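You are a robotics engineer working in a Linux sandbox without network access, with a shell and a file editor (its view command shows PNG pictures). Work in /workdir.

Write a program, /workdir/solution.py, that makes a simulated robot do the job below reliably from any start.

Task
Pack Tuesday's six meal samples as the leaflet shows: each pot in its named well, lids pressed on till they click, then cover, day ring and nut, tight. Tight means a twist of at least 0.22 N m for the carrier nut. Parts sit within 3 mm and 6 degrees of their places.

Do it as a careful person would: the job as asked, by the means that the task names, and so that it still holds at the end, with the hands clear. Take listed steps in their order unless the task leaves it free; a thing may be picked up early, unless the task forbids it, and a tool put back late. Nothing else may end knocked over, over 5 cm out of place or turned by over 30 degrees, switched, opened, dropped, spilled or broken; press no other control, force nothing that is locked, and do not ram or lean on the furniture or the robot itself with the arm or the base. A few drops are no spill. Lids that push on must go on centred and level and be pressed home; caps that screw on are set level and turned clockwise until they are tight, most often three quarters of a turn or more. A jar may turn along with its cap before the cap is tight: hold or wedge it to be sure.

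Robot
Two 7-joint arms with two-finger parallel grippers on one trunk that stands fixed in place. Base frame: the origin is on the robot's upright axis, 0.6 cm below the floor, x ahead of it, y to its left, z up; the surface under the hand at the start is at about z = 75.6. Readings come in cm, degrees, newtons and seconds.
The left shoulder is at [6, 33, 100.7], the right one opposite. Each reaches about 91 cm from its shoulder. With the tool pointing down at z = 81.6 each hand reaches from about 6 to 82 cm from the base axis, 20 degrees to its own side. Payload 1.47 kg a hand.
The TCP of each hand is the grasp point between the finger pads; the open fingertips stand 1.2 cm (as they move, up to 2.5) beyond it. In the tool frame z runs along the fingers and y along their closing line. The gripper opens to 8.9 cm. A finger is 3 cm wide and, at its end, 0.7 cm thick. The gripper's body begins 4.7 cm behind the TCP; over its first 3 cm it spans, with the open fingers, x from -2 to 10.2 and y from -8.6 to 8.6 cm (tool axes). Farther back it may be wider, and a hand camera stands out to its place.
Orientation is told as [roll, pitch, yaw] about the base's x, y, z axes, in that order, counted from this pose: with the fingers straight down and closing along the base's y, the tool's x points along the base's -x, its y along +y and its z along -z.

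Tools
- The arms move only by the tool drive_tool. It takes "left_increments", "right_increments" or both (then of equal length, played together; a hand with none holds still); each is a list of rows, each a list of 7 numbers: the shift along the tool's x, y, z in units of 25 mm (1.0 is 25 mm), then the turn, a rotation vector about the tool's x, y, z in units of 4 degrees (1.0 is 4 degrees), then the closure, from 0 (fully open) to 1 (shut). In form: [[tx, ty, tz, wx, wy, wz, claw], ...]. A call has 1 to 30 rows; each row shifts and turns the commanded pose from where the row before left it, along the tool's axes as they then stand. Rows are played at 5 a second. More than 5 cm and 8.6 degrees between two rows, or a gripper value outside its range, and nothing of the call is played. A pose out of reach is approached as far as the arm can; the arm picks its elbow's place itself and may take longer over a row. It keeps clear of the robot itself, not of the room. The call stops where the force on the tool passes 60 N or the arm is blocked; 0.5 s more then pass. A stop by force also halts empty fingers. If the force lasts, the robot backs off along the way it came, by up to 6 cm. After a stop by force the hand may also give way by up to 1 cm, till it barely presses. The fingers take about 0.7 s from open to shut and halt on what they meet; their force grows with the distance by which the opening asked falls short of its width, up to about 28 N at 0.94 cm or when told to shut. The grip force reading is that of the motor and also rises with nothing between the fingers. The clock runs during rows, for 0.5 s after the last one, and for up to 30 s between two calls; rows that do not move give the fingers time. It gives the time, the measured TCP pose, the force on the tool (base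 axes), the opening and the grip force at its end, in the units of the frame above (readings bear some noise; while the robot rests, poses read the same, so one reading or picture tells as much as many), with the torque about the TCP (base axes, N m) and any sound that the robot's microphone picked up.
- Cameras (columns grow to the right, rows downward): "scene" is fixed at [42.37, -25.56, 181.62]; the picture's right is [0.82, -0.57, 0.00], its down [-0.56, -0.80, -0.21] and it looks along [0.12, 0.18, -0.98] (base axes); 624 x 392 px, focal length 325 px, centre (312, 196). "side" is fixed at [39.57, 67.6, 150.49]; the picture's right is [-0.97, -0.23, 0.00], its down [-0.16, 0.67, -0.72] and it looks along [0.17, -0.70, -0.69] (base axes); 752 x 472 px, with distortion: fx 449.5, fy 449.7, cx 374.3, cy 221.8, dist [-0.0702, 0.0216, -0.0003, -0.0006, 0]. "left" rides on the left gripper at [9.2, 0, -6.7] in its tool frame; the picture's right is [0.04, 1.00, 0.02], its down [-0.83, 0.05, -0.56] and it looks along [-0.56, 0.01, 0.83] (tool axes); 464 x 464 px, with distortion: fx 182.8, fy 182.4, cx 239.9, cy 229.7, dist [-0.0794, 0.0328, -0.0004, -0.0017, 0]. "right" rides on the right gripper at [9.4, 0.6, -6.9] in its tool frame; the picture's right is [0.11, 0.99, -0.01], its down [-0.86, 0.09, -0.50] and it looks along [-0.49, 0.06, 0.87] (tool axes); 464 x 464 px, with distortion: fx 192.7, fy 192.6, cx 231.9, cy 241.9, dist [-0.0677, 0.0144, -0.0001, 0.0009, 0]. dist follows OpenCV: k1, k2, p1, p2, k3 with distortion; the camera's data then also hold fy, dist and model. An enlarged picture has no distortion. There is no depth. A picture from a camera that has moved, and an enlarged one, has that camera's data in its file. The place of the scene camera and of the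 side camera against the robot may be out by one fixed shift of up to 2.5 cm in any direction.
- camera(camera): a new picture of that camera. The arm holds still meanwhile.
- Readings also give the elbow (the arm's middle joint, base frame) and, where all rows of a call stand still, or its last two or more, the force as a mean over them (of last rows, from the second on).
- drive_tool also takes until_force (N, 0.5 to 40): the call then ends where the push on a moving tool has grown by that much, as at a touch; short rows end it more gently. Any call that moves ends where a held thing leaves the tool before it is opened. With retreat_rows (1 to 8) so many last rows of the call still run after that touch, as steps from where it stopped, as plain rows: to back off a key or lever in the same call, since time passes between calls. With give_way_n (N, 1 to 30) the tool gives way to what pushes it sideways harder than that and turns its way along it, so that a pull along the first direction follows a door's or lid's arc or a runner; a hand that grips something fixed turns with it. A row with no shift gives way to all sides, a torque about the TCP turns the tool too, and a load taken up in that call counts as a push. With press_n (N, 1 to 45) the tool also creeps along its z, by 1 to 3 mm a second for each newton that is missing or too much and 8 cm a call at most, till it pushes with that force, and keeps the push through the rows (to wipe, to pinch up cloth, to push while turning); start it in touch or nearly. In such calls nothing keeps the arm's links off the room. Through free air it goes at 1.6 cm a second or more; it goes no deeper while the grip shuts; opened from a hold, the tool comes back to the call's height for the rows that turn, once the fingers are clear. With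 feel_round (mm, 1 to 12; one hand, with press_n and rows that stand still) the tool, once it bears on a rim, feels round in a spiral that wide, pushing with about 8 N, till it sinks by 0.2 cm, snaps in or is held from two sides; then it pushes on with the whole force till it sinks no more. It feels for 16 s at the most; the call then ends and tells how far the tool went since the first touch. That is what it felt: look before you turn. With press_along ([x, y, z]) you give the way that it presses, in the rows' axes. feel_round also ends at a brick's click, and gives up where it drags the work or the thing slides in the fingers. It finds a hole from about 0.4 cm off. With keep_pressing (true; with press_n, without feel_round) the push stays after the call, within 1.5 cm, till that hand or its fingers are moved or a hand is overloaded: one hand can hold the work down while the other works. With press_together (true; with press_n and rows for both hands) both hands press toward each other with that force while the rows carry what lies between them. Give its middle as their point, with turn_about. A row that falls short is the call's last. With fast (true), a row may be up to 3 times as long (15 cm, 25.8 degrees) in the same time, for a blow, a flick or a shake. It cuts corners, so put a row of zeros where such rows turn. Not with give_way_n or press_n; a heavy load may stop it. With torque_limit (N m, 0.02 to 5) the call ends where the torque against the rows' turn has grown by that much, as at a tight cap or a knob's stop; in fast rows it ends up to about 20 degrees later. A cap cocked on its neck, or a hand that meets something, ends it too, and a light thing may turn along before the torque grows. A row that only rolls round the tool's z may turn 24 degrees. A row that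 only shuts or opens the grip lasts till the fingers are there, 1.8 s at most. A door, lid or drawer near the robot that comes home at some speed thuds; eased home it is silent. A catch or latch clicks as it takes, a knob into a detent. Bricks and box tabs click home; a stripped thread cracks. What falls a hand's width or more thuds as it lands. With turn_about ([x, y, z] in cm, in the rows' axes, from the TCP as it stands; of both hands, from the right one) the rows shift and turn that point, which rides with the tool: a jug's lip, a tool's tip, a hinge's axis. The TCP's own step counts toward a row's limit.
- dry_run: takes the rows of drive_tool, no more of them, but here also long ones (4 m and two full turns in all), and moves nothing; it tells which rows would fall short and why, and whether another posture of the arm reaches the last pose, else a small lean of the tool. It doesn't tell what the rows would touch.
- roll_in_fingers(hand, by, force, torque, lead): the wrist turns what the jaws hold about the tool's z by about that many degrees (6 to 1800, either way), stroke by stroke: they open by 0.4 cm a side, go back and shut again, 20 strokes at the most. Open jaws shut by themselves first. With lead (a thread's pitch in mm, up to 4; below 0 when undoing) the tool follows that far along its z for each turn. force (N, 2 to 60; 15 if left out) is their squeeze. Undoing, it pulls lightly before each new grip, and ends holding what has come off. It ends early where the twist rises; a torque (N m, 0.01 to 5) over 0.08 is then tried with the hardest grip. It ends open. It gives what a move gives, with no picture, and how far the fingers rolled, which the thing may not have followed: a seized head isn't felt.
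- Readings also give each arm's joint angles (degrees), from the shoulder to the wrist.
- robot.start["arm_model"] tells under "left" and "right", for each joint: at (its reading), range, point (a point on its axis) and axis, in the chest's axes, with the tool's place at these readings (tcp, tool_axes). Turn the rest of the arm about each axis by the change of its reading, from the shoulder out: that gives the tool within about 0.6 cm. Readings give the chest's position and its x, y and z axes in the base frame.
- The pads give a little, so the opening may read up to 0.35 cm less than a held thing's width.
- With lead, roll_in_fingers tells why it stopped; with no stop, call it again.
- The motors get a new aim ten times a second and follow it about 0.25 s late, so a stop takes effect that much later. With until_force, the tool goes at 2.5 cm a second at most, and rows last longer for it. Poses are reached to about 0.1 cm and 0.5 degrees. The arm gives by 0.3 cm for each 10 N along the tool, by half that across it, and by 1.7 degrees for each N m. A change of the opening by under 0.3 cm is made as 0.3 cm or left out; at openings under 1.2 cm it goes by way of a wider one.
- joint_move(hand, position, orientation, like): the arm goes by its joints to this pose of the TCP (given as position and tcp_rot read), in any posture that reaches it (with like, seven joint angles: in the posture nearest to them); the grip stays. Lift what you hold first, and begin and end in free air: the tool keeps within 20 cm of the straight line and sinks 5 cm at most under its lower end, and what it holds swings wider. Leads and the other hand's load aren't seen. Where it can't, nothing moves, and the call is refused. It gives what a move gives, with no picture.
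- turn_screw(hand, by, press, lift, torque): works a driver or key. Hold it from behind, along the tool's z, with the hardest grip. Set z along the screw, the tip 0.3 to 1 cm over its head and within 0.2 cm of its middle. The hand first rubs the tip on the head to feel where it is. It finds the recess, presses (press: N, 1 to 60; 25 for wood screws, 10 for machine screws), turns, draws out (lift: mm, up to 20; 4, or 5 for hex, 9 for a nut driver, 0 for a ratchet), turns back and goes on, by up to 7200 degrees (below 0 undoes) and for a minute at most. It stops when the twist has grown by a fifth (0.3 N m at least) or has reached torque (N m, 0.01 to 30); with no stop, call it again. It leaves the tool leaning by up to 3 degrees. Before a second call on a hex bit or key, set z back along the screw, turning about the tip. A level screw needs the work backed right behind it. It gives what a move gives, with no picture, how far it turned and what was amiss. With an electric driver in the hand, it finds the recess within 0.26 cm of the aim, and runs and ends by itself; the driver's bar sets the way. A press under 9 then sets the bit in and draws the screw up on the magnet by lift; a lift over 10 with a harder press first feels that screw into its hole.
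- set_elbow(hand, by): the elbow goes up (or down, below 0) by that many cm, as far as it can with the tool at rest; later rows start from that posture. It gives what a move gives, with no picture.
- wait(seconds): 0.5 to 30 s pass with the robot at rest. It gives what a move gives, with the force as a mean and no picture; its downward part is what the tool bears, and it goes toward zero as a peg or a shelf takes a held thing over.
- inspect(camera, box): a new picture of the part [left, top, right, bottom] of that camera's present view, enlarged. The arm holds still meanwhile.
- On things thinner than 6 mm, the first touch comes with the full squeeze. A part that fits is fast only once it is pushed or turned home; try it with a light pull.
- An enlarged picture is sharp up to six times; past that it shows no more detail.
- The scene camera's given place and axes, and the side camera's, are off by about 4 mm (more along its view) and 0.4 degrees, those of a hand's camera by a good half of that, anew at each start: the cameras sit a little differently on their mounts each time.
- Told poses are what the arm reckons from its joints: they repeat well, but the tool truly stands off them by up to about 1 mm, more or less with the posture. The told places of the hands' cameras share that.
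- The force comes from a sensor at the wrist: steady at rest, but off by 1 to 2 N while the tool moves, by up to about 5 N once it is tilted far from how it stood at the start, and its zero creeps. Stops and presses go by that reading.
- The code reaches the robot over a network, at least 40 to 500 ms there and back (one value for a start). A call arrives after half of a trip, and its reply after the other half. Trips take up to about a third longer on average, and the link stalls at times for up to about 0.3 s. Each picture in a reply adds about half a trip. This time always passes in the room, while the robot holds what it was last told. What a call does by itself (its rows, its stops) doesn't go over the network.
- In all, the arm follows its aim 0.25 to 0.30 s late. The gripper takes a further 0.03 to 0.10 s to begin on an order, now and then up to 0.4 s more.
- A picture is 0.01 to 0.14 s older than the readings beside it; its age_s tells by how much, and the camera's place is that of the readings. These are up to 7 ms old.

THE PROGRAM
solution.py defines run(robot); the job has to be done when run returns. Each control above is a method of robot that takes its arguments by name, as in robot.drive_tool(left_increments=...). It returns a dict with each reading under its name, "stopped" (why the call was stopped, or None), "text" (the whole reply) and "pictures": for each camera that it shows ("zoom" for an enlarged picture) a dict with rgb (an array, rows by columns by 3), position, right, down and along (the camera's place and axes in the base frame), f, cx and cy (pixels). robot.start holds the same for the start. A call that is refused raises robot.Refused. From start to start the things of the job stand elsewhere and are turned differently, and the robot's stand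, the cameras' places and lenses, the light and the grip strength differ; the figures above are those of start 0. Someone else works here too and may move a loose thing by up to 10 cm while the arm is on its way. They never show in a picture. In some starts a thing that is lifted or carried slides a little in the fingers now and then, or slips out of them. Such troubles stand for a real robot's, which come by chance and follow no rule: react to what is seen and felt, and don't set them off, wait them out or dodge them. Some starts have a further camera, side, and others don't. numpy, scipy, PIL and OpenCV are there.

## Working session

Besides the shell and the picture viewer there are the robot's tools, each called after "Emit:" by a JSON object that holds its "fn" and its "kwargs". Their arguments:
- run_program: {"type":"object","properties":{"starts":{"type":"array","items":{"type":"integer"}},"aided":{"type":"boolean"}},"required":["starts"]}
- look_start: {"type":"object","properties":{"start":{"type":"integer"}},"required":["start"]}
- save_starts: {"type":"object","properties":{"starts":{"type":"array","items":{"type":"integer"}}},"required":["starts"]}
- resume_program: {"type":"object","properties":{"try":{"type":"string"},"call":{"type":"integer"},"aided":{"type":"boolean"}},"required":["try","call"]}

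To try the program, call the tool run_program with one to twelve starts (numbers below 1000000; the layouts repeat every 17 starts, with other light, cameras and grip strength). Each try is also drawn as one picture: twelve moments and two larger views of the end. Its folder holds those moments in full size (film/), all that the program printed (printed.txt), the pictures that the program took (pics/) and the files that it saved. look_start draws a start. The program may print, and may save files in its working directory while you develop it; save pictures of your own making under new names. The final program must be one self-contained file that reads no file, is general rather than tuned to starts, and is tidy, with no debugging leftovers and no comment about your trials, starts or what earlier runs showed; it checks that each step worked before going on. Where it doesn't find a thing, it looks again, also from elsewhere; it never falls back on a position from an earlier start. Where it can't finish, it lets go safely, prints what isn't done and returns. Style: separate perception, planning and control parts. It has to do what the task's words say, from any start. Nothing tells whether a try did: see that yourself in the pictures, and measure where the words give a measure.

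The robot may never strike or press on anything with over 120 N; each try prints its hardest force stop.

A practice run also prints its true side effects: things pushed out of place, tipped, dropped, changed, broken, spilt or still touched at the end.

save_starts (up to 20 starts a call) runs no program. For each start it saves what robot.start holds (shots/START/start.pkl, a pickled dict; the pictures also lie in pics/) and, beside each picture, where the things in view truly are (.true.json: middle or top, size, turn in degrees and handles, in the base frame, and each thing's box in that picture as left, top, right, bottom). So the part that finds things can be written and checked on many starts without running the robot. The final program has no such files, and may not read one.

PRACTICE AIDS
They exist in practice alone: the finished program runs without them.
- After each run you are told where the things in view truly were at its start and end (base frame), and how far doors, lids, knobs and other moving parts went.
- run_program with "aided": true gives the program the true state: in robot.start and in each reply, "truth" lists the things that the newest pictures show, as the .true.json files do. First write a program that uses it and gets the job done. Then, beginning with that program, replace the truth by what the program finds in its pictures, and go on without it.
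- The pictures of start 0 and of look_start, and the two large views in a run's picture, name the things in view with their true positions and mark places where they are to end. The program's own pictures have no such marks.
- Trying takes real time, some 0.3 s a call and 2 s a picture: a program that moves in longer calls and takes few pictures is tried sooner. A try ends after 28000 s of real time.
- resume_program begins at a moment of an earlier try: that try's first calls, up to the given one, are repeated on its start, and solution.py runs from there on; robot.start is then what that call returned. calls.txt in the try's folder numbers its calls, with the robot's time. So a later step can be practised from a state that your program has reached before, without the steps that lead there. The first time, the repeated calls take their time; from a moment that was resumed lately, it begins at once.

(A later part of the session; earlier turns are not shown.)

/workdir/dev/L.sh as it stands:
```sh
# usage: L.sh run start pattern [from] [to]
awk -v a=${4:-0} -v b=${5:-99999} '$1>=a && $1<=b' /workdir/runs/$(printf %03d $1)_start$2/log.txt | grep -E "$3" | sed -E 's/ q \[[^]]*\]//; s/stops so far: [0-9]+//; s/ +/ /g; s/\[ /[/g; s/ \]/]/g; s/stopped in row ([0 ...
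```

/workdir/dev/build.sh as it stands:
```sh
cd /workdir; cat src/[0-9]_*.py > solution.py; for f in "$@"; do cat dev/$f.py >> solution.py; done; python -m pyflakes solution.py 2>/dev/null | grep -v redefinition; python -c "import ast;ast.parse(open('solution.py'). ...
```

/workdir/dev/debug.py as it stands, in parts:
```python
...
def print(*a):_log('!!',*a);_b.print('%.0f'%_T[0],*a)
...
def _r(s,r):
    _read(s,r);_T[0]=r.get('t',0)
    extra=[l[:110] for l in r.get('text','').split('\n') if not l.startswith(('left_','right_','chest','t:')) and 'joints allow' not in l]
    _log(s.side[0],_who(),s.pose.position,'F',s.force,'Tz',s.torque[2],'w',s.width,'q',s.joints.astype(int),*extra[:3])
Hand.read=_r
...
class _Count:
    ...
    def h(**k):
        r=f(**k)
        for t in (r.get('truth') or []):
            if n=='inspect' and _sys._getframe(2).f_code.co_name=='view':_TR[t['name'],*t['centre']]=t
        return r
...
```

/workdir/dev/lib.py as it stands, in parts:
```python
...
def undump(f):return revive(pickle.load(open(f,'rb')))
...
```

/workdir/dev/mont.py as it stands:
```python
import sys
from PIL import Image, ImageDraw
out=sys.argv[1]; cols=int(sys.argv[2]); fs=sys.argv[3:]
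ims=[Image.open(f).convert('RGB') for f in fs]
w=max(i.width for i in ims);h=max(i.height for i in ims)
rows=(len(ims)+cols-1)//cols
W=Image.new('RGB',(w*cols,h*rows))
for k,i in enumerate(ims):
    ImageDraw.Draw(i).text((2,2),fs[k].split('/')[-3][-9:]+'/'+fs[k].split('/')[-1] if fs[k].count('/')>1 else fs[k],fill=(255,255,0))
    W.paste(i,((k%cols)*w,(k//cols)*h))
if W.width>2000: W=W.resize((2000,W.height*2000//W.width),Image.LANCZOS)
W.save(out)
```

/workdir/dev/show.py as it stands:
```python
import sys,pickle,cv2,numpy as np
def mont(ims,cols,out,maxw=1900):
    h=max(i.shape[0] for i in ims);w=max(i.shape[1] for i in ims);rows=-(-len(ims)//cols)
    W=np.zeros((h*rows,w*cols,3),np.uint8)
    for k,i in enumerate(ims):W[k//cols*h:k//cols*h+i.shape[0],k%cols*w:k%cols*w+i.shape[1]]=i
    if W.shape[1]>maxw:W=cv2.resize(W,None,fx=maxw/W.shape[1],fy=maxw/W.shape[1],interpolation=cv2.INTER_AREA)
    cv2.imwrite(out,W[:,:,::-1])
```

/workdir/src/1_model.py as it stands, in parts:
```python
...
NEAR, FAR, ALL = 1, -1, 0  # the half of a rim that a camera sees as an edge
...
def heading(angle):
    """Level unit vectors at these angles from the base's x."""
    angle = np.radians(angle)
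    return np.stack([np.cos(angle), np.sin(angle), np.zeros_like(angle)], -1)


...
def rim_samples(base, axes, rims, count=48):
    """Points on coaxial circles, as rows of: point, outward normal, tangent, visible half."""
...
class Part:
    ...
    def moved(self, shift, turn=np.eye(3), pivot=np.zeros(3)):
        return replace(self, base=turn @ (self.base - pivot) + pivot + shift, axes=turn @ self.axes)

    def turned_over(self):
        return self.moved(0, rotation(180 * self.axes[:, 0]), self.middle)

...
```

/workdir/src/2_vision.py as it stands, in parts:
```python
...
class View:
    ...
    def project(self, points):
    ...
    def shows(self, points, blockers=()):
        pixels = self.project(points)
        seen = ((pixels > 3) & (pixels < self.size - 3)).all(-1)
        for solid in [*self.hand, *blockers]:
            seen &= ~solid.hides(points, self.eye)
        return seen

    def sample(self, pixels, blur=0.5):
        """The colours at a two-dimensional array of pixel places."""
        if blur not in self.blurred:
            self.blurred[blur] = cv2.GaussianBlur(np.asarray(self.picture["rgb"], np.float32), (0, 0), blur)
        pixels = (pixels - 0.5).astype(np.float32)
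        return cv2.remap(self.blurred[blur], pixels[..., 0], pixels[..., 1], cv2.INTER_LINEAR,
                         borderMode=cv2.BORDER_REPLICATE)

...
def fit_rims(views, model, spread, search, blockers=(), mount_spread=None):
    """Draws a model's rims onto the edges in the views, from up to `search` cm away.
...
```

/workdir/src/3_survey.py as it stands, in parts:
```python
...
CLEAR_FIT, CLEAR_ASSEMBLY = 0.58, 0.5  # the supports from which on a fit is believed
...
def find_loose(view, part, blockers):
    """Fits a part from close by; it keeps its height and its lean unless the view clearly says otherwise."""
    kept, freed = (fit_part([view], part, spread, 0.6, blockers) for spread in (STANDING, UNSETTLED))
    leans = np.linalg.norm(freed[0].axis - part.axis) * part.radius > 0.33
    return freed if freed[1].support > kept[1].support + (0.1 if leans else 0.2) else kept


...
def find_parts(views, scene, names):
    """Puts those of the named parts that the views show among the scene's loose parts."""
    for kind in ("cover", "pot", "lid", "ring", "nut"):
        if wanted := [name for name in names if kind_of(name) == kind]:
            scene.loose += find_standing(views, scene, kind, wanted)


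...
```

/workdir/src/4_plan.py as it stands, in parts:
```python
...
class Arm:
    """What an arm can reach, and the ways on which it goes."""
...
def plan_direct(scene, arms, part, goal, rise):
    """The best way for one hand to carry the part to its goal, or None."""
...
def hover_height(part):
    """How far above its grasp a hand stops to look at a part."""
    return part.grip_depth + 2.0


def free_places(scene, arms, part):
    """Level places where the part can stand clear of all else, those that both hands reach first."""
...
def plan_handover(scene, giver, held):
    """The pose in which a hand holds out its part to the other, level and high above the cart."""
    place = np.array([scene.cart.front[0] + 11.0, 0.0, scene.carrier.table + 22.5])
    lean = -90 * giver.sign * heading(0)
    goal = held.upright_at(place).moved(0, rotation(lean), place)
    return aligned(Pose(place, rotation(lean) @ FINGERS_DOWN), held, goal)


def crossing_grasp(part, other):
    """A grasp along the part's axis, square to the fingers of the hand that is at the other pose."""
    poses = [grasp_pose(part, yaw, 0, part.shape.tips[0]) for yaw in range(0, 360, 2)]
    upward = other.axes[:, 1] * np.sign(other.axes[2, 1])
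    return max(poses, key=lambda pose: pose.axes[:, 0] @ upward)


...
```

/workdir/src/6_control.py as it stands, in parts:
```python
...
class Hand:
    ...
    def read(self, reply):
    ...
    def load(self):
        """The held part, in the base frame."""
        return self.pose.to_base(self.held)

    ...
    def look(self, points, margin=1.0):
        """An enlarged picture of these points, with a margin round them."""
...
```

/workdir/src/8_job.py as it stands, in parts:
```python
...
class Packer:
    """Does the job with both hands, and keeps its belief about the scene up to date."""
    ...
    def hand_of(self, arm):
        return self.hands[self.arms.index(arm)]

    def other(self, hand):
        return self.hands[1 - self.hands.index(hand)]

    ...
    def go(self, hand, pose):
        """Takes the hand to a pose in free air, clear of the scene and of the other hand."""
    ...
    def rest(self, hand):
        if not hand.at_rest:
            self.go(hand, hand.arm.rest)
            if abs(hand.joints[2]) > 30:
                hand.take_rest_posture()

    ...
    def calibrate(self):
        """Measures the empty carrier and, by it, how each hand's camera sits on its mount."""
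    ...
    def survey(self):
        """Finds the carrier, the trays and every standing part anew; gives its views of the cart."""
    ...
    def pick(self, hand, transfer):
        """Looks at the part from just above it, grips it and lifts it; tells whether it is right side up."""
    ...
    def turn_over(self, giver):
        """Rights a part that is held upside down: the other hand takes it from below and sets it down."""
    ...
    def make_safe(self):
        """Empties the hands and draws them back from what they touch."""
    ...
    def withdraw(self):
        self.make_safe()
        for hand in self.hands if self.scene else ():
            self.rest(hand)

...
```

```bash
cd /workdir && awk '$1>=231 && $1<=262' runs/041_start561132/log.txt | sed -E 's/stops so far: [0-9]+//; s/ +/ /g; s/\[ /[/g' | cut -c1-150 | grep -v ASM; ls runs/041_start561132/*held.jpg; ls runs/041_start561132/film
```

```text
231 495 l travel<pick [45.74 -18.37 81.63] F [0. 0.6 -0.3] Tz 0.0 w 6.19 q [32 41 22 88 -10 46 -39]
232 495 FIT pick lid [-0.14 0. -0.05] lean 0.0 sup 0.89 81 [45.74 -18.47 76.02]
233 496 l feel<pick [45.73 -18.52 80.43] F [-0.1 0.6 -0.2] Tz 0.01 w 6.19 q [32 43 22 88 -11 44 -39]
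234 498 l feel<pick [45.79 -18.52 78.79] F [0. 0.6 -0.1] Tz -0.01 w 6.19 q [33 44 22 88 -11 43 -39]
235 499 l set_fingers<grip [45.8 -18.53 78.8 ] F [-0.3 0.3 -0.1] Tz 0.01 w 5.33 q [33 44 22 88 -11 43 -39]
236 500 l shift<pick [45.78 -18.52 81.95] F [-0.2 0.8 -0.6] Tz 0.0 w 5.33 q [32 41 23 87 -11 46 -39]
237 507 l travel<turn_over [44.27 2.81 98. ] F [0.1 1. -0.6] Tz 0.0 w 5.33 q [-67 101 86 136 -20 31 -168]
238 507 FIT held lid [0.03 0.06 0.02] turn 1.0 sup 0.93 72
239 514 r travel<turn_over [43.79 -8.41 98.02] F [-1.1 1.7 1.3] Tz -0.12 w 6.97 q [-11 4 11 141 89 85 -147]
240 515 r travel<turn_over [44.13 -7.1 97.96] F [-1.1 1.6 1.3] Tz -0.15 w 6.97 q [-10 7 12 140 91 86 -148]
241 520 r feel<turn_over [44.21 -1.02 97.93] F [-1. 1.6 1.4] Tz -0.12 w 6.97 q [-4 9 17 138 100 80 -149]
242 521 r set_fingers<grip [44.22 -1.04 97.93] F [-0.8 1.3 1.3] Tz -0.13 w 5.33 q [-4 8 17 138 100 80 -149]
243 522 l set_fingers<turn_over [44.28 2.8 98. ] F [0.2 0.5 0.2] Tz -0.02 w 6.99 q [-67 101 86 136 -20 31 -169]
244 524 l shift<turn_over [44.41 8.99 97.98] F [0.1 0.5 0. ] Tz -0.02 w 6.99 q [-78 102 86 137 -19 41 -169]
245 530 l travel<rest [33.06 49.95 100.11] F [-0.1 0.1 -0.2] Tz -0.02 w 6.99 q [-148 50 133 137 -34 84 -93]
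246 534 l take_rest_posture<rest [33. 50.04 99.99] F [0. 0.2 0. ] Tz -0.01 w 6.99 q [-30 -30 -1 140 0 70 -126]
247 540 r travel<set_down [46.52 -22.82 81.58] F [-0.1 -0.1 0.3] Tz 0.02 w 5.33 q [-5 5 19 139 -2 36 -104]
248 540 FIT held lid [0.06 0.06 -0.21] turn 0.8 sup 0.90 77
249 542 r feel<lower [46.4 -22.92 79.08] F [0.2 -0.1 0.2] Tz 0.01 w 5.33 q [-10 9 23 140 -6 31 -101]
250 544 r feel<lower [46.47 -22.84 78.38] F [0. -0.2 0.4] Tz 0.01 w 5.33 q [-10 10 23 140 -5 29 -102] stopped in row 6 (right hand): the force on the 
251 545 r set_fingers<let_go [46.37 -22.86 78.36] F [-0.1 -0.2 0.2] Tz 0.02 w 6.24 q [-10 10 23 140 -5 29 -102]
252 547 r shift<release [46.39 -22.87 81.47] F [-0.2 -0.3 0.2] Tz 0.01 w 6.24 q [-11 4 25 140 -1 34 -105]
252 547 PLAN lid left cost 0.5 tilt 10 spins 54 70 [46.45 -22.78 76.03] [43.81 0.93 81.03] True
253 556 r travel<rest [33.06 -49.98 100.14] F [0. -0.3 0.1] Tz 0.01 w 6.24 q [-30 -31 -1 139 0 71 -126]
254 561 l travel<pick [46.5 -22.81 81.86] F [0.1 0.2 -0.3] Tz -0.02 w 6.24 q [37 53 30 70 -37 60 -105]
255 561 FIT pick lid [-0.08 0.07 -0.08] lean 0.0 sup 0.95 85 [46.37 -22.71 75.95]
256 563 l feel<pick [46.37 -22.7 80.31] F [0.2 0.5 -0.1] Tz -0.02 w 6.19 q [37 54 30 71 -38 58 -104]
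257 565 l feel<pick [46.37 -22.66 78.64] F [0.1 0.4 -0.3] Tz -0.02 w 6.19 q [38 55 29 70 -38 58 -104]
258 566 l set_fingers<grip [46.37 -22.65 78.65] F [0. 0.5 0. ] Tz -0.02 w 5.36 q [37 55 29 70 -38 58 -104]
259 567 l shift<pick [46.36 -22.66 81.81] F [0.3 0.1 -0.3] Tz -0.01 w 5.36 q [37 53 30 70 -37 61 -105]
260 571 l travel<insert [43.79 0.93 86.6 ] F [0.1 0.6 0. ] Tz -0.02 w 5.36 q [13 12 31 122 -22 46 -90]
261 571 FIT held lid [-0.06 0.05 0.04] turn 0.2 sup 0.88 78
262 573 l feel<lower [44.01 0.87 85.32] F [0.1 0.3 -0.1] Tz -0.01 w 5.36 q [13 14 30 121 -23 46 -89]
runs/041_start561132/238_held.jpg
runs/041_start561132/248_held.jpg
runs/041_start561132/261_held.jpg
00_0s.png
01_30s.png
02_51s.png
03_79s.png
04_112s.png
05_154s.png
06_190s.png
07_243s.png
08_315s.png
09_404s.png
10_487s.png
11_599s.png
```

```bash
cd /workdir && sed -i "s/'q',s.joints.astype(int),/'q',s.joints.astype(int),'e',np.array(r[s.side+'_elbow']).astype(int),/" dev/debug.py && sed -i 's/s\/ q \\\[\[^\]\]\*\\\]\/\/;/s\/ [qe] \\[[^]]*\\]\/\/g;/' dev/L.sh && cat dev/L.sh | tail -1 | cut -c130-200; cat > dev/x8.py <<'E'

def _run(robot):
    p=Packer(robot);p.calibrate();p.survey()
    for name,sign in (('Tuesday ring',-1),('pot',1),('lid',1)):
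        c=[x for x in p.scene.loose if name in x.name];part=max(c,key=lambda x:sign*x.base[1])
        for _ in range(2):
            try:
                t=plan_direct(p.scene,p.arms,part,part,hover_height(part));h=p.hand_of(t.arm)
                print(part.name,h.side,'upright',p.pick(h,t));p.turn_over(h);part=p.scene.loose[-1]
            except Setback as s:
                print('SETBACK',s);p.make_safe();p.survey();break
    part=[x for x in p.scene.loose if x.name=='nut'][0]
    t=plan_direct(p.scene,p.arms,part,part,hover_height(part));h=p.hand_of(t.arm);p.pick(h,t);o=p.other(h)
    p.go(h,plan_handover(p.scene,h.arm,h.held));n=h.load.turned_over();o.opening=6
    p.go(o,crossing_grasp(n,h.pose).moved(6.5*n.axis));o.look([n.base,n.top],3.);p.rest(o);p.withdraw()
E
bash dev/build.sh debug x8
```

```text
e] \[[^]]*\]//g; s/stops so far: [0-9]+//; s/ +/ /g; s/\[ /[/g; s/ \]/]
```

Emit:
{"fn": "run_program", "kwargs": {"starts": [4,5,1], "aided": true}}

```text
start 4: the program ran to its end; ended at 562 s after 220 calls; force stops 0; side effects: none; picture: runs/042_start4/film.png
truly, at the start (base frame, cm): sample carrier middle [64.9, 6.5, 81.2], turned -86.0 degrees; soup sample pot middle [60.9, -21.1, 78.4], turned 126.0 degrees; stew sample pot middle [62.0, -29.9, 78.4], turned 34.0 degrees; peas sample pot middle [64.7, 39.1, 78.4], turned 1.0 degrees; mash sample pot middle [64.5, 22.9, 78.4], turned 118.0 degrees; carrots sample pot middle [62.0, -13.2, 78.4], turned 123.0 degrees; berries sample pot middle [63.8, 31.3, 78.4], turned -74.0 degrees; carrier cover middle [76.4, 27.0, 76.4], turned -47.0 degrees; tuesday ring middle [69.1, -19.2, 76.1], turned -131.0 degrees; sample lid middle [56.3, 26.1, 76.3], turned -68.0 degrees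; sample lid middle [55.9, 41.2, 76.3], turned -159.0 degrees; sample lid middle [55.7, 33.9, 76.3], turned -178.0 degrees; sample lid middle [53.6, -29.3, 76.3], turned 57.0 degrees; sample lid middle [50.6, -10.0, 76.3], turned 106.0 degrees; sample lid middle [51.5, -19.1, 76.3], turned -11.0 degrees; carrier nut middle [77.0, -18.0, 76.4], turned -104.0 degrees
truly, at the end (base frame, cm): sample carrier middle [64.9, 6.5, 81.2], turned -86.0 degrees; soup sample pot middle [60.9, -21.1, 78.4], turned 126.0 degrees; stew sample pot middle [62.0, -29.9, 78.4], turned 34.0 degrees; peas sample pot middle [65.3, 39.4, 78.4], turned 170.0 degrees; mash sample pot middle [64.5, 22.9, 78.4], turned 118.0 degrees; carrots sample pot middle [64.0, -15.5, 78.4], turned 124.0 degrees; berries sample pot middle [63.8, 31.3, 78.4], turned -74.0 degrees; carrier cover middle [76.4, 27.0, 76.4], turned -47.0 degrees; tuesday ring middle [52.1, -1.7, 75.5], turned -17.0 degrees; sample lid middle [56.3, 26.1, 76.3], turned -68.0 degrees; sample lid middle [68.9, -19.7, 76.3], turned -17.0 degrees; sample lid middle [55.7, 33.9, 76.3], turned -178.0 degrees; sample lid middle [53.6, -29.3, 76.3], turned 57.0 degrees; sample lid middle [50.6, -10.0, 76.3], turned 106.0 degrees; sample lid middle [51.5, -19.1, 76.3], turned -11.0 degrees; carrier nut middle [57.8, -12.6, 76.4], turned -113.0 degrees
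168 Tuesday ring right upright True
222 Tuesday ring left upright True
289 peas pot left upright True
348 peas pot right upright True
406 lid left upright True
458 SETBACK the lid isn't where it was

start 5: the program ran to its end; ended at 515 s after 210 calls; force stops 0; side effects: samples lid on the floor; picture: runs/042_start5/film.png
truly, at the start (base frame, cm): sample carrier middle [47.5, 8.4, 80.3], turned -101.0 degrees; soup sample pot middle [50.6, -26.8, 77.5], turned -135.0 degrees; stew sample pot middle [44.5, 34.6, 77.5], turned -14.0 degrees; peas sample pot middle [45.3, 42.3, 77.5], turned 157.0 degrees; mash sample pot middle [43.1, 23.6, 77.5], turned -132.0 degrees; carrots sample pot middle [46.3, -9.3, 77.5], turned -140.0 degrees; berries sample pot middle [49.4, -16.5, 77.5], turned -61.0 degrees; carrier cover middle [55.6, 31.7, 75.5], turned 70.0 degrees; tuesday ring middle [56.0, -16.7, 75.2], turned -12.0 degrees; sample lid middle [34.4, 22.9, 75.4], turned -21.0 degrees; sample lid middle [35.0, 40.0, 75.4], turned 39.0 degrees; sample lid middle [34.5, 30.9, 75.4], turned -43.0 degrees; sample lid middle [41.1, -26.9, 75.4], turned 11.0 degrees; sample lid middle [36.7, -10.8, 75.4], turned 160.0 degrees; sample lid middle [40.7, -19.6, 75.4], turned 52.0 degrees; carrier nut middle [64.9, -10.5, 75.5], turned 134.0 degrees
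truly, at the end (base frame, cm): sample carrier middle [47.5, 8.4, 80.3], turned -101.0 degrees; soup sample pot middle [50.6, -26.8, 77.5], turned -135.0 degrees; stew sample pot middle [44.5, 34.6, 77.5], turned -14.0 degrees; peas sample pot middle [36.3, -1.6, 77.0], turned -75.0 degrees; mash sample pot middle [43.1, 23.6, 77.5], turned -132.0 degrees; carrots sample pot middle [46.4, -9.3, 77.5], turned -140.0 degrees; berries sample pot middle [49.4, -16.5, 77.5], turned -61.0 degrees; carrier cover middle [55.6, 31.7, 75.5], turned 70.0 degrees; tuesday ring middle [60.1, -16.1, 75.2], turned 148.0 degrees; sample lid middle [34.4, 22.9, 75.4], turned -21.0 degrees; sample lid middle [28.7, 17.4, -0.1], turned 56.0 degrees; sample lid middle [34.5, 30.9, 75.4], turned -43.0 degrees; sample lid middle [41.1, -26.9, 75.4], turned 11.0 degrees; sample lid middle [36.7, -10.8, 75.4], turned 160.0 degrees; sample lid middle [40.7, -19.6, 75.4], turned 52.0 degrees; carrier nut middle [34.2, 14.9, 75.0], turned 158.0 degrees
155 Tuesday ring right upright True
206 Tuesday ring left upright True
264 peas pot left upright True
317 peas pot right upright True
371 lid left upright True
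402 SETBACK there is no free place for the lid
402 Setback in setting down: there is no free place for the lid.

start 1: the program crashed; ended at 60 s after 24 calls; force stops 0; side effects: none; picture: runs/042_start1/film.png
truly, at the start (base frame, cm): sample carrier middle [57.4, 19.5, 80.0], turned -73.0 degrees; soup sample pot middle [50.1, 1.3, 77.4], turned -102.0 degrees; stew sample pot middle [50.7, -6.5, 77.4], turned -3.0 degrees; peas sample pot middle [47.4, 43.9, 77.4], turned -148.0 degrees; mash sample pot middle [50.8, -14.1, 77.4], turned 36.0 degrees; carrots sample pot middle [49.0, 33.3, 77.4], turned 83.0 degrees; berries sample pot middle [49.1, 50.5, 77.4], turned -39.0 degrees; carrier cover middle [59.6, 43.7, 75.6], turned -35.0 degrees; tuesday ring middle [61.3, -5.5, 75.3], turned 168.0 degrees; sample lid middle [42.4, 33.2, 75.5], turned 136.0 degrees; sample lid middle [39.8, 50.8, 75.5], turned 106.0 degrees; sample lid middle [41.1, 40.8, 75.5], turned -74.0 degrees; sample lid middle [43.4, -14.9, 75.5], turned 3.0 degrees; sample lid middle [42.5, 1.8, 75.5], turned 146.0 degrees; sample lid middle [42.3, -6.3, 75.5], turned -116.0 degrees; carrier nut middle [66.9, 0.6, 75.6], turned 176.0 degrees
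truly, at the end (base frame, cm): sample carrier middle [51.6, 17.2, 80.0], turned -72.0 degrees; soup sample pot middle [50.1, 1.3, 77.4], turned -102.0 degrees; stew sample pot middle [50.7, -6.5, 77.4], turned -3.0 degrees; peas sample pot middle [47.4, 43.9, 77.4], turned -148.0 degrees; mash sample pot middle [50.8, -14.1, 77.4], turned 36.0 degrees; carrots sample pot middle [49.0, 33.3, 77.4], turned 83.0 degrees; berries sample pot middle [49.1, 50.5, 77.4], turned -39.0 degrees; carrier cover middle [59.6, 43.7, 75.6], turned -35.0 degrees; tuesday ring middle [61.3, -5.5, 75.3], turned 168.0 degrees; sample lid middle [42.4, 33.2, 75.5], turned 136.0 degrees; sample lid middle [39.8, 50.8, 75.5], turned 106.0 degrees; sample lid middle [41.1, 40.8, 75.5], turned -74.0 degrees; sample lid middle [43.4, -14.9, 75.5], turned 3.0 degrees; sample lid middle [42.5, 1.8, 75.5], turned 146.0 degrees; sample lid middle [42.3, -6.3, 75.5], turned -116.0 degrees; carrier nut middle [66.9, 0.6, 75.6], turned 176.0 degrees
Traceback (most recent call last):
  File "solution.py", line 2123, in run
    def run(robot):_run(_Count(robot))
                   ~~~~^^^^^^^^^^^^^^^
  File "solution.py", line 2138, in _run
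    p=Packer(robot);p.calibrate();p.survey()
                    ~~~~~~~~~~~^^
  File "solution.py", line 1649, in calibrate
    raise Setback("the views of the carrier don't agree")
<run_path>.Setback: the views of the carrier don't agree
```

```bash
cd /workdir && for s in 4 5; do grep -E "travel<turn_over|travel<set_down|!!|FIT pick" runs/042_start$s/log.txt | sed -E 's/stops so far: [0-9]+//; s/ +/ /g; s/\[ /[/g; s/F \[[^]]*\] Tz [-0-9.]+ w [0-9.]+//' | cut -c1-130; done; R=runs/042_start4; S=runs/042_start5; python dev/mont.py out/m1.jpg 4 $(ls $R/*_loose.jpg | sed -n '2p;4p;6p') $(ls $R/pics/*zoom.png | tail -2 | head -1) $(ls $S/*_loose.jpg | sed -n '1p;2p;3p;4p')
```

```text
 62 162 FIT pick Tuesday ring [0.02 0.01 0.02] lean 0.0 sup 0.79 132 [69.08 -19.3 75.46]
 66 168 !! Tuesday ring right upright True
 67 174 r travel<turn_over [58.94 -2.91 97.53]  q [-48 99 91 102 -12 47 -175] e [29 -51 96]
 69 181 l travel<turn_over [57.9 8.58 97.46]  q [-17 28 20 111 82 80 -138] e [24 36 124]
 70 182 l travel<turn_over [58.79 7.21 97.35]  q [-16 31 20 108 84 80 -138] e [25 36 123]
 77 207 l travel<set_down [52.08 -1.71 80.56]  q [33 31 4 101 -3 47 -80] e [22 21 122]
 84 216 FIT pick Tuesday ring [-0.05 0. -0. ] lean 0.0 sup 0.74 134 [51.95 -1.75 74.99]
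 88 222 !! Tuesday ring left upright True
 89 228 l travel<turn_over [59.02 2.42 97.53]  q [-52 98 89 112 -11 31 -175] e [27 52 96]
 91 235 r travel<turn_over [58.36 -8.86 97.7 ]  q [-8 28 9 108 84 85 -136] e [24 -34 123]
 92 236 r travel<turn_over [59.27 -7.47 97.67]  q [-7 31 10 106 87 85 -136] e [25 -34 123]
 99 261 r travel<set_down [51.87 -1.83 80.57]  q [39 27 -5 107 3 44 -28] e [20 -21 124]
109 280 FIT pick peas pot [-0.01 0.02 -0.05] lean 0.0 sup 0.85 153 [64.76 38.97 75.46]
113 289 !! peas pot left upright True
114 295 l travel<turn_over [58.85 5.32 97.47]  q [-57 98 89 114 -12 33 -175] e [26 54 96]
116 302 r travel<turn_over [58.04 -8.44 97.4 ]  q [-6 27 8 110 85 85 -138] e [24 -34 124]
117 303 r travel<turn_over [58.82 -7.14 97.28]  q [-6 30 9 108 88 85 -137] e [25 -34 123]
124 330 r travel<set_down [68.92 -19.51 83.7 ]  q [19 41 -10 79 8 59 -127] e [28 -26 119]
132 340 FIT pick peas pot [0.04 0.05 -0.01] lean 0.0 sup 0.60 150 [68.84 -19.42 75.5 ]
136 348 !! peas pot right upright True
137 353 r travel<turn_over [59.02 -5.31 97.54]  q [-56 98 89 113 -11 33 -175] e [26 -54 96]
139 361 l travel<turn_over [59.59 6.77 97.65]  q [-7 34 11 101 83 87 -135] e [26 34 121]
146 387 l travel<set_down [65.32 39.33 83.72]  q [6 32 -14 94 9 53 -120] e [26 32 122]
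153 399 FIT pick lid [0.02 0.07 -0.05] lean 0.0 sup 0.93 85 [56.03 41.08 75.46]
157 406 !! lid left upright True
158 414 l travel<turn_over [58.6 7.07 96.46]  q [-62 90 86 123 -24 20 -147] e [24 56 99]
159 416 l travel<turn_over [58.91 3.08 97.5 ]  q [-56 103 87 121 -30 16 -161] e [26 53 93]
161 423 r travel<turn_over [58.02 -8.34 97.8 ]  q [-6 27 8 109 85 85 -137] e [24 -34 124]
162 424 r travel<turn_over [58.87 -7.07 97.65]  q [-6 30 9 107 87 85 -137] e [25 -34 123]
169 449 r travel<set_down [69.21 -19.39 81.04]  q [20 44 -11 79 9 56 -127] e [29 -25 118]
176 458 FIT pick lid [-0.2 -0.28 -0.01] lean 0.0 sup 0.53 82 [68.96 -19.77 75.5 ]
176 458 !! SETBACK the lid isn't where it was
200 514 FIT pick nut [0.02 0.02 -0. ] lean 0.0 sup 0.96 117 [77.07 -18.08 75.44]
211 546 r travel<set_down [57.47 -12.38 81.74]  q [20 24 9 113 -48 44 -69] e [21 -26 125]
 61 149 FIT pick Tuesday ring [-0.02 -0.01 -0.05] lean 0.0 sup 0.98 115 [55.96 -16.7 74.61]
 65 155 !! Tuesday ring right upright True
 66 160 r travel<turn_over [41.94 -2.51 96.67]  q [-72 96 81 149 -14 12 -175] e [19 -59 96]
 68 167 l travel<turn_over [41.65 8.68 96.75]  q [-6 3 6 144 88 87 -149] e [13 33 129]
 69 168 l travel<turn_over [41.93 7.31 96.63]  q [-5 6 7 143 91 88 -150] e [14 33 129]
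 76 191 l travel<set_down [36.35 -1.37 79.6 ]  q [17 16 31 130 -14 36 -60] e [17 26 127]
 84 200 FIT pick Tuesday ring [-0. -0.02 -0. ] lean 0.0 sup 0.70 132 [36.37 -1.46 74.12]
 88 206 !! Tuesday ring left upright True
 89 212 l travel<turn_over [42.09 2.53 96.51]  q [-73 103 78 147 -37 15 -159] e [19 58 92]
 91 219 r travel<turn_over [42.81 -7.23 96.65]  q [0 10 1 139 88 91 -150] e [16 -32 128]
 98 243 r travel<set_down [60.14 -16.15 80.12]  q [19 29 -2 105 1 44 -107] e [24 -26 123]
106 256 FIT pick peas pot [0.12 -0.02 -0.04] lean 0.0 sup 0.87 153 [45.25 42.36 74.62]
110 264 !! peas pot left upright True
111 270 l travel<turn_over [42.17 5.27 96.8 ]  q [101 -96 -98 150 -14 16 -175] e [17 60 96]
113 277 r travel<turn_over [42.42 -8.69 96.82]  q [31 5 -31 143 89 89 -147] e [13 -31 129]
114 278 r travel<turn_over [42.73 -7.3 96.62]  q [31 8 -30 142 92 92 -148] e [14 -30 129]
121 301 r travel<set_down [36.34 -1.45 82.36]  q [44 7 1 134 0 38 -103] e [12 -26 129]
128 309 FIT pick peas pot [0.1 -0.01 0.05] lean 0.0 sup 0.63 150 [36.46 -1.44 74.17]
132 317 !! peas pot right upright True
133 322 r travel<turn_over [42.07 -5.26 96.65]  q [101 -96 -98 150 -15 17 -175] e [16 -60 96]
135 329 l travel<turn_over [42.58 7.31 96.73]  q [-2 9 3 139 87 90 -149] e [16 33 128]
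142 352 l travel<set_down [36.12 -1.51 82.34]  q [21 12 27 129 -8 40 -99] e [15 26 128]
150 365 FIT pick lid [0.07 0.05 -0.05] lean 0.0 sup 0.91 82 [34.98 40.01 74.58]
154 371 !! lid left upright True
155 377 l travel<turn_over [41.98 2.37 96.63]  q [108 -96 -98 149 -14 12 -175] e [19 59 96]
157 384 r travel<turn_over [41.87 -8.54 96.71]  q [0 3 0 144 88 87 -148] e [13 -33 129]
158 385 r travel<turn_over [42.15 -7.18 96.71]  q [0 6 1 143 91 88 -150] e [14 -32 129]
164 402 !! SETBACK there is no free place for the lid
164 402 !! Setback in setting down: there is no free place for the lid.
190 463 FIT pick nut [0. -0. -0.04] lean 0.0 sup 0.95 118 [64.84 -10.42 74.6 ]
201 496 r travel<set_down [33.38 14.97 80.48]  q [7 70 82 115 -104 93 -57] e [32 -24 109]
```

View /workdir/out/m1.jpg

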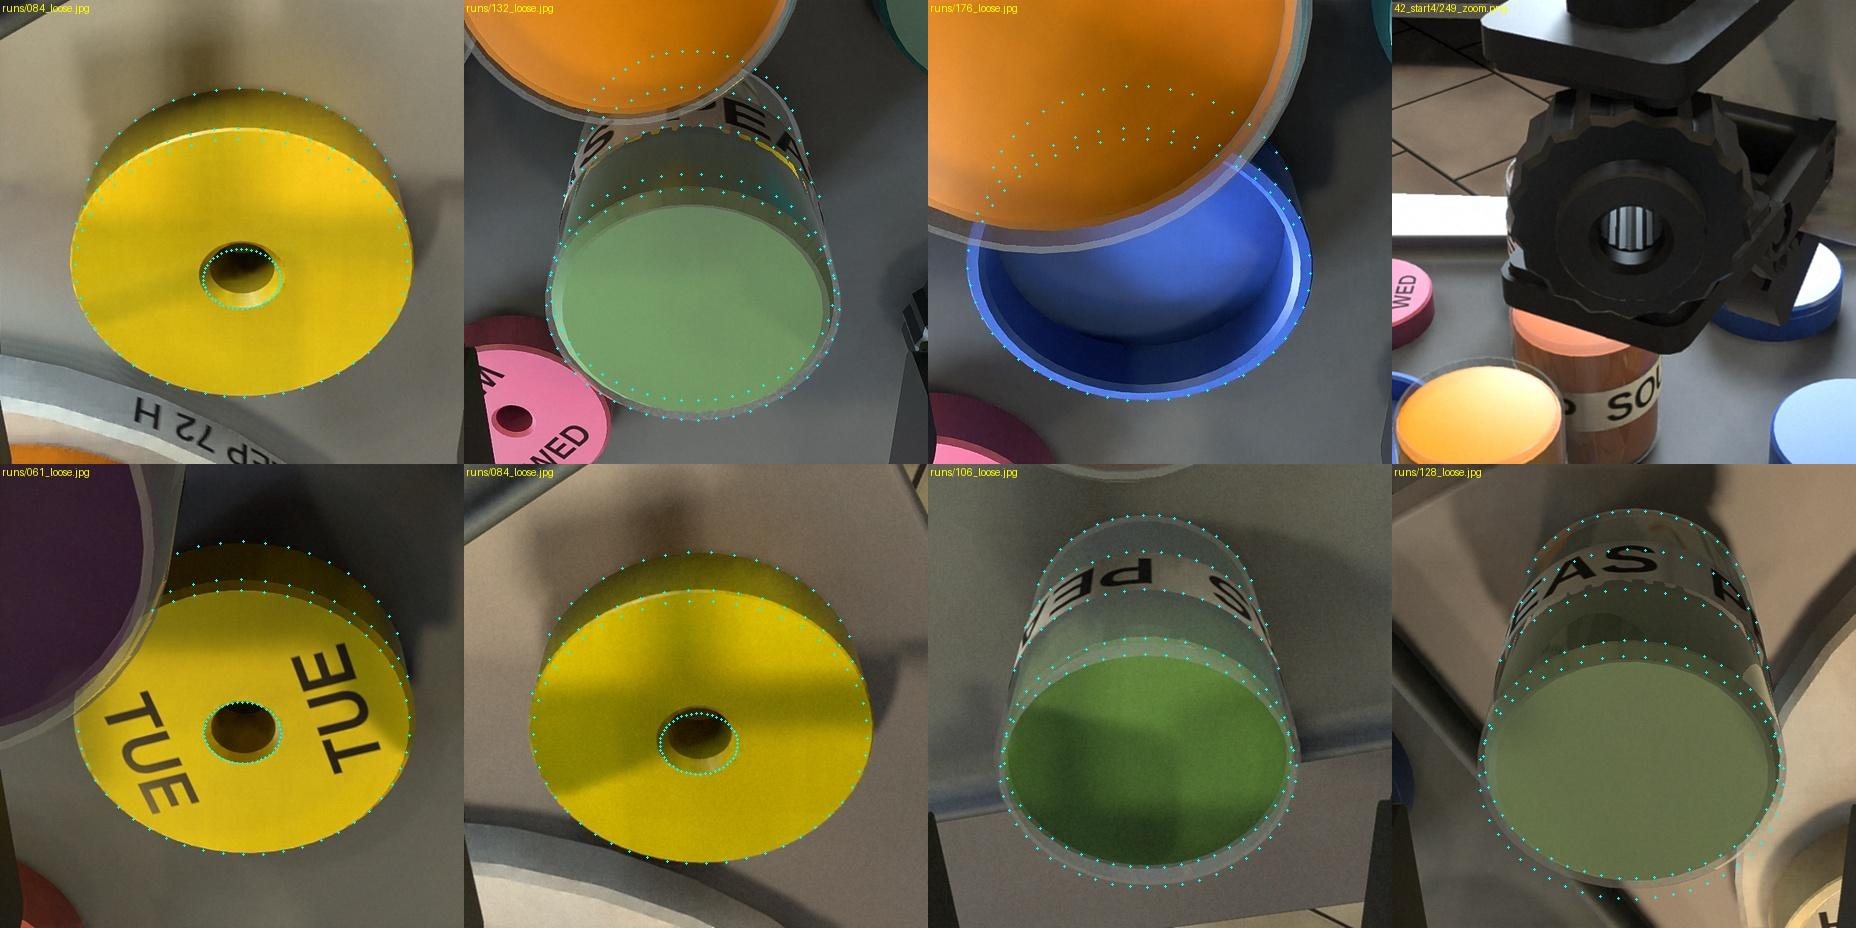

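```bash
cd /workdir && python - <<'E'
exec(open('/workdir/dev/lib.py').read())
views,scene,names=undump(sorted(glob.glob('runs/042_start5/*_survey.pkl'))[-1])
find_parts(views,scene,names)
arm=Arm('right');k=scene.carrier.scale
print(scene.cart,[(p.name,*p.base[:2].round(1).tolist()) for p in scene.loose])
lid=Part('lid','lid',k,np.array([42,0,96.]))
print([p.base for p in free_places(scene,[arm],lid)])
E
grep -h "SURVEY" runs/042_start4/log.txt | grep -o "('carrots[^)]*)"; awk '$1>=55 && $1<=132' runs/042_start4/log.txt | grep -E " r " | sed -E 's/ q .*//; s/ +/ /g; s/\[ /[/g' | grep -E "pick|set_down|lower|release|rest" | cut -c1-110; R=runs/042_start4; python dev/mont.py out/m1.jpg 3 $R/062_loose.jpg $R/125_held.jpg
```

```text
Cart(front=array([31.07,  7.15, 74.12]), yaw=np.float64(4.5), shelf_depth=35.8) [('cover', 55.6, 31.8), ('carrots pot', 46.4, -9.3), ('mash pot', 43.1, 23.7), ('soup pot', 50.6, -26.8), ('berries pot', 49.5, -16.5), ('stew pot', 44.3, 34.6), ('peas pot', 36.2, -1.6), ('lid', 40.8, -19.6), ('lid', 41.1, -26.9), ('lid', 34.4, 22.8), ('lid', 34.5, 30.9), ('lid', 36.7, -10.8), ('Wednesday ring', 58.5, -24.8), ('Tuesday ring', 60.0, -16.1), ('Monday ring', 56.4, -8.5), ('nut', 64.8, -10.4)]
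[array([36.56, 39.18, 74.64]), array([39.44, 40.91, 74.64]), array([46.91, 41.5 , 74.64])]
('carrots pot', 62.0, -13.3)
('carrots pot', 64.0, -15.5)
 61 162 r travel<pick [68.96 -19.21 81.06] F [0.2 0.2 -0.2] Tz 0.0 w 6.09
 63 164 r feel<pick [69.11 -19.3 79.69] F [0. 0.2 -0.3] Tz 0.0 w 6.09
 64 166 r feel<pick [69.03 -19.31 78.25] F [0.2 -0.2 -0.3] Tz -0.01 w 6.09
 66 168 r shift<pick [69.07 -19.36 81.19] F [0.2 0. -0.8] Tz 0.0 w 5.2
 75 197 r travel<rest [32.89 -49.94 99.97] F [0. 0.2 -0.1] Tz 0.0 w 6.89
 76 202 r take_rest_posture<rest [33.03 -49.96 100.03] F [0.2 -0.3 -0.3] Tz -0.01 w 6.92
 99 261 r travel<set_down [51.87 -1.83 80.57] F [0.1 -0.1 -0.2] Tz -0.01 w 5.2
101 263 r feel<lower [52.09 -1.56 78.17] F [0.1 -0.2 -0.2] Tz -0.02 w 5.2
102 265 r feel<lower [52.18 -1.68 77.22] F [-1.2 -1.2 3.2] Tz -0.02 w 5.2
103 266 r shift<release [52.19 -1.68 77.22] F [-0.7 -0.7 2.3] Tz -0.01 w 5.2
105 268 r shift<release [52.17 -1.65 80.22] F [0. -0.1 -0.2] Tz -0.04 w 6.12
106 275 r travel<rest [32.82 -49.99 100.06] F [0. -0.1 -0.4] Tz -0.03 w 6.12
107 277 r take_rest_posture<rest [33.01 -49.98 100.02] F [0.2 -0.3 0. ] Tz -0.02 w 6.12
124 330 r travel<set_down [68.92 -19.51 83.7 ] F [0. -0.5 -0.2] Tz -0.02 w 5.12
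126 333 r feel<lower [68.76 -19.3 81.57] F [0. -0.7 0.1] Tz -0.02 w 5.12
127 335 r feel<lower [68.88 -19.41 80.94] F [0.4 -0.7 4.3] Tz -0.02 w 5.12
128 336 r shift<release [68.87 -19.42 80.94] F [0.9 -0.4 2.4] Tz 0.0 w 5.12
130 339 r shift<release [68.71 -19.38 85.64] F [0.1 -0.7 -0.5] Tz -0.01 w 6.04
131 340 r travel<pick [68.86 -19.51 85.59] F [0. -0.5 -0.4] Tz -0.02 w 6.04
```

View /workdir/out/m1.jpg

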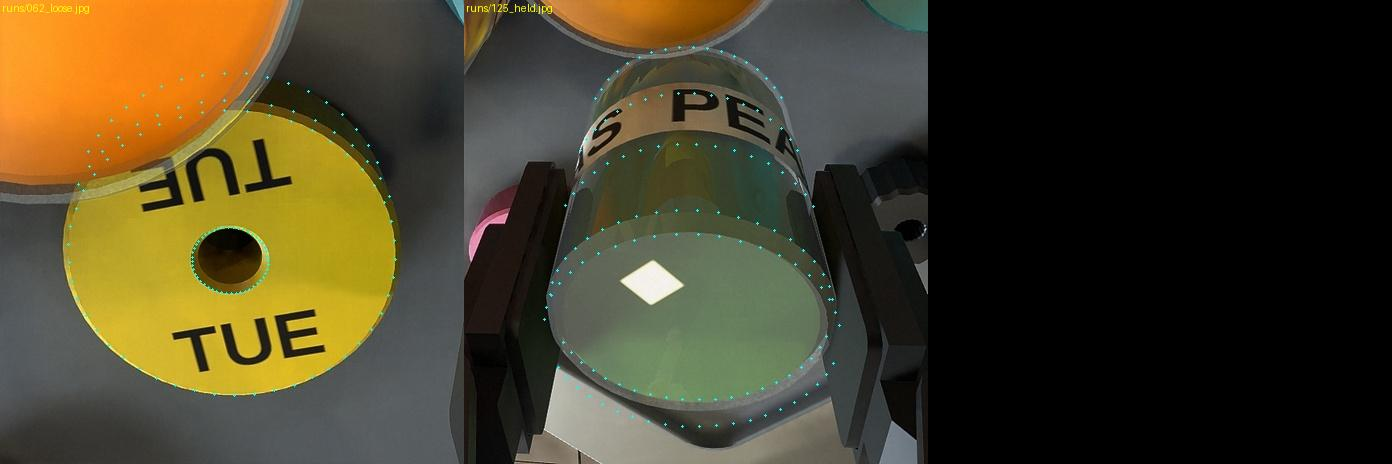

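```bash
cd /workdir && cat > dev/t_flip3.py <<'E'
exec(open('/workdir/dev/lib.py').read())
FL={'runs/042_start4/084','runs/042_start5/084','runs/042_start4/132','runs/042_start5/128'}
D={}
for f in sorted(glob.glob('runs/0[234][2468]_*/*_loose.pkl')):
    try:
        v,p,bl=undump(f)
        if p.kind not in('ring','pot'):continue
        s,fit=find_loose(v,p,bl)
    except Exception:continue
    if fit.support>CLEAR_FIT:D.setdefault((p.kind,f[:-10] in FL),[]).append((v,s,bl))
def sup(v,p,bl,rims):
    s=rim_samples(p.base,p.axes,[(r*p.scale,h*p.scale,x) for r,h,x in rims])
    return fit_rims([v],lambda x:s+np.r_[x,np.zeros(7)],[0.03]*3,0.12,bl).support
for r in (2.3,2.35,2.4):
  for h in (5.5,5.7):
    rims=[(r,h,ALL)]
    u=np.array([sup(*x,rims) for x in D['pot',False]]);print(rims,np.array([sup(*x,rims) for x in D['pot',True]]),len(u),np.quantile(u,[.5,.9,.98,1]))
def pr(v,p,bl):
    spots=p.top+p.scale*np.array([1.5,1.7,1.9])[:,None,None]*heading(np.arange(360.))@p.axes.T
    c=v.sample(v.project(spots));m=ndimage.median_filter(c,(1,21,1),mode='wrap')
    d=np.linalg.norm(c-m,axis=2)/np.linalg.norm(m+8,axis=2)
    return (d>0.15)[v.shows(spots,bl)].mean()
print(np.sort([pr(*x) for x in D['ring',False]]),[pr(*x) for x in D['ring',True]])
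E
python dev/t_flip3.py
```

```text
[(2.3, 5.5, 0)] [0.37 0.75] 82 [0.71 0.77 0.8  0.83]
[(2.3, 5.7, 0)] [0.87 0.77] 82 [0.75 0.83 0.85 0.85]
[(2.35, 5.5, 0)] [0.4  0.74] 82 [0.8  0.9  0.92 0.94]
[(2.35, 5.7, 0)] [0.62 0.8 ] 82 [0.86 0.95 0.96 0.98]
[(2.4, 5.5, 0)] [0.49 0.55] 82 [0.83 0.91 0.96 0.97]
[(2.4, 5.7, 0)] [0.81 0.82] 82 [0.86 0.96 0.98 0.99]
[0.19 0.2  0.21 0.21 0.21 0.22 0.22 0.22 0.22 0.23 0.23 0.23 0.23 0.23 0.24] [np.float64(0.0), np.float64(0.0)]
```

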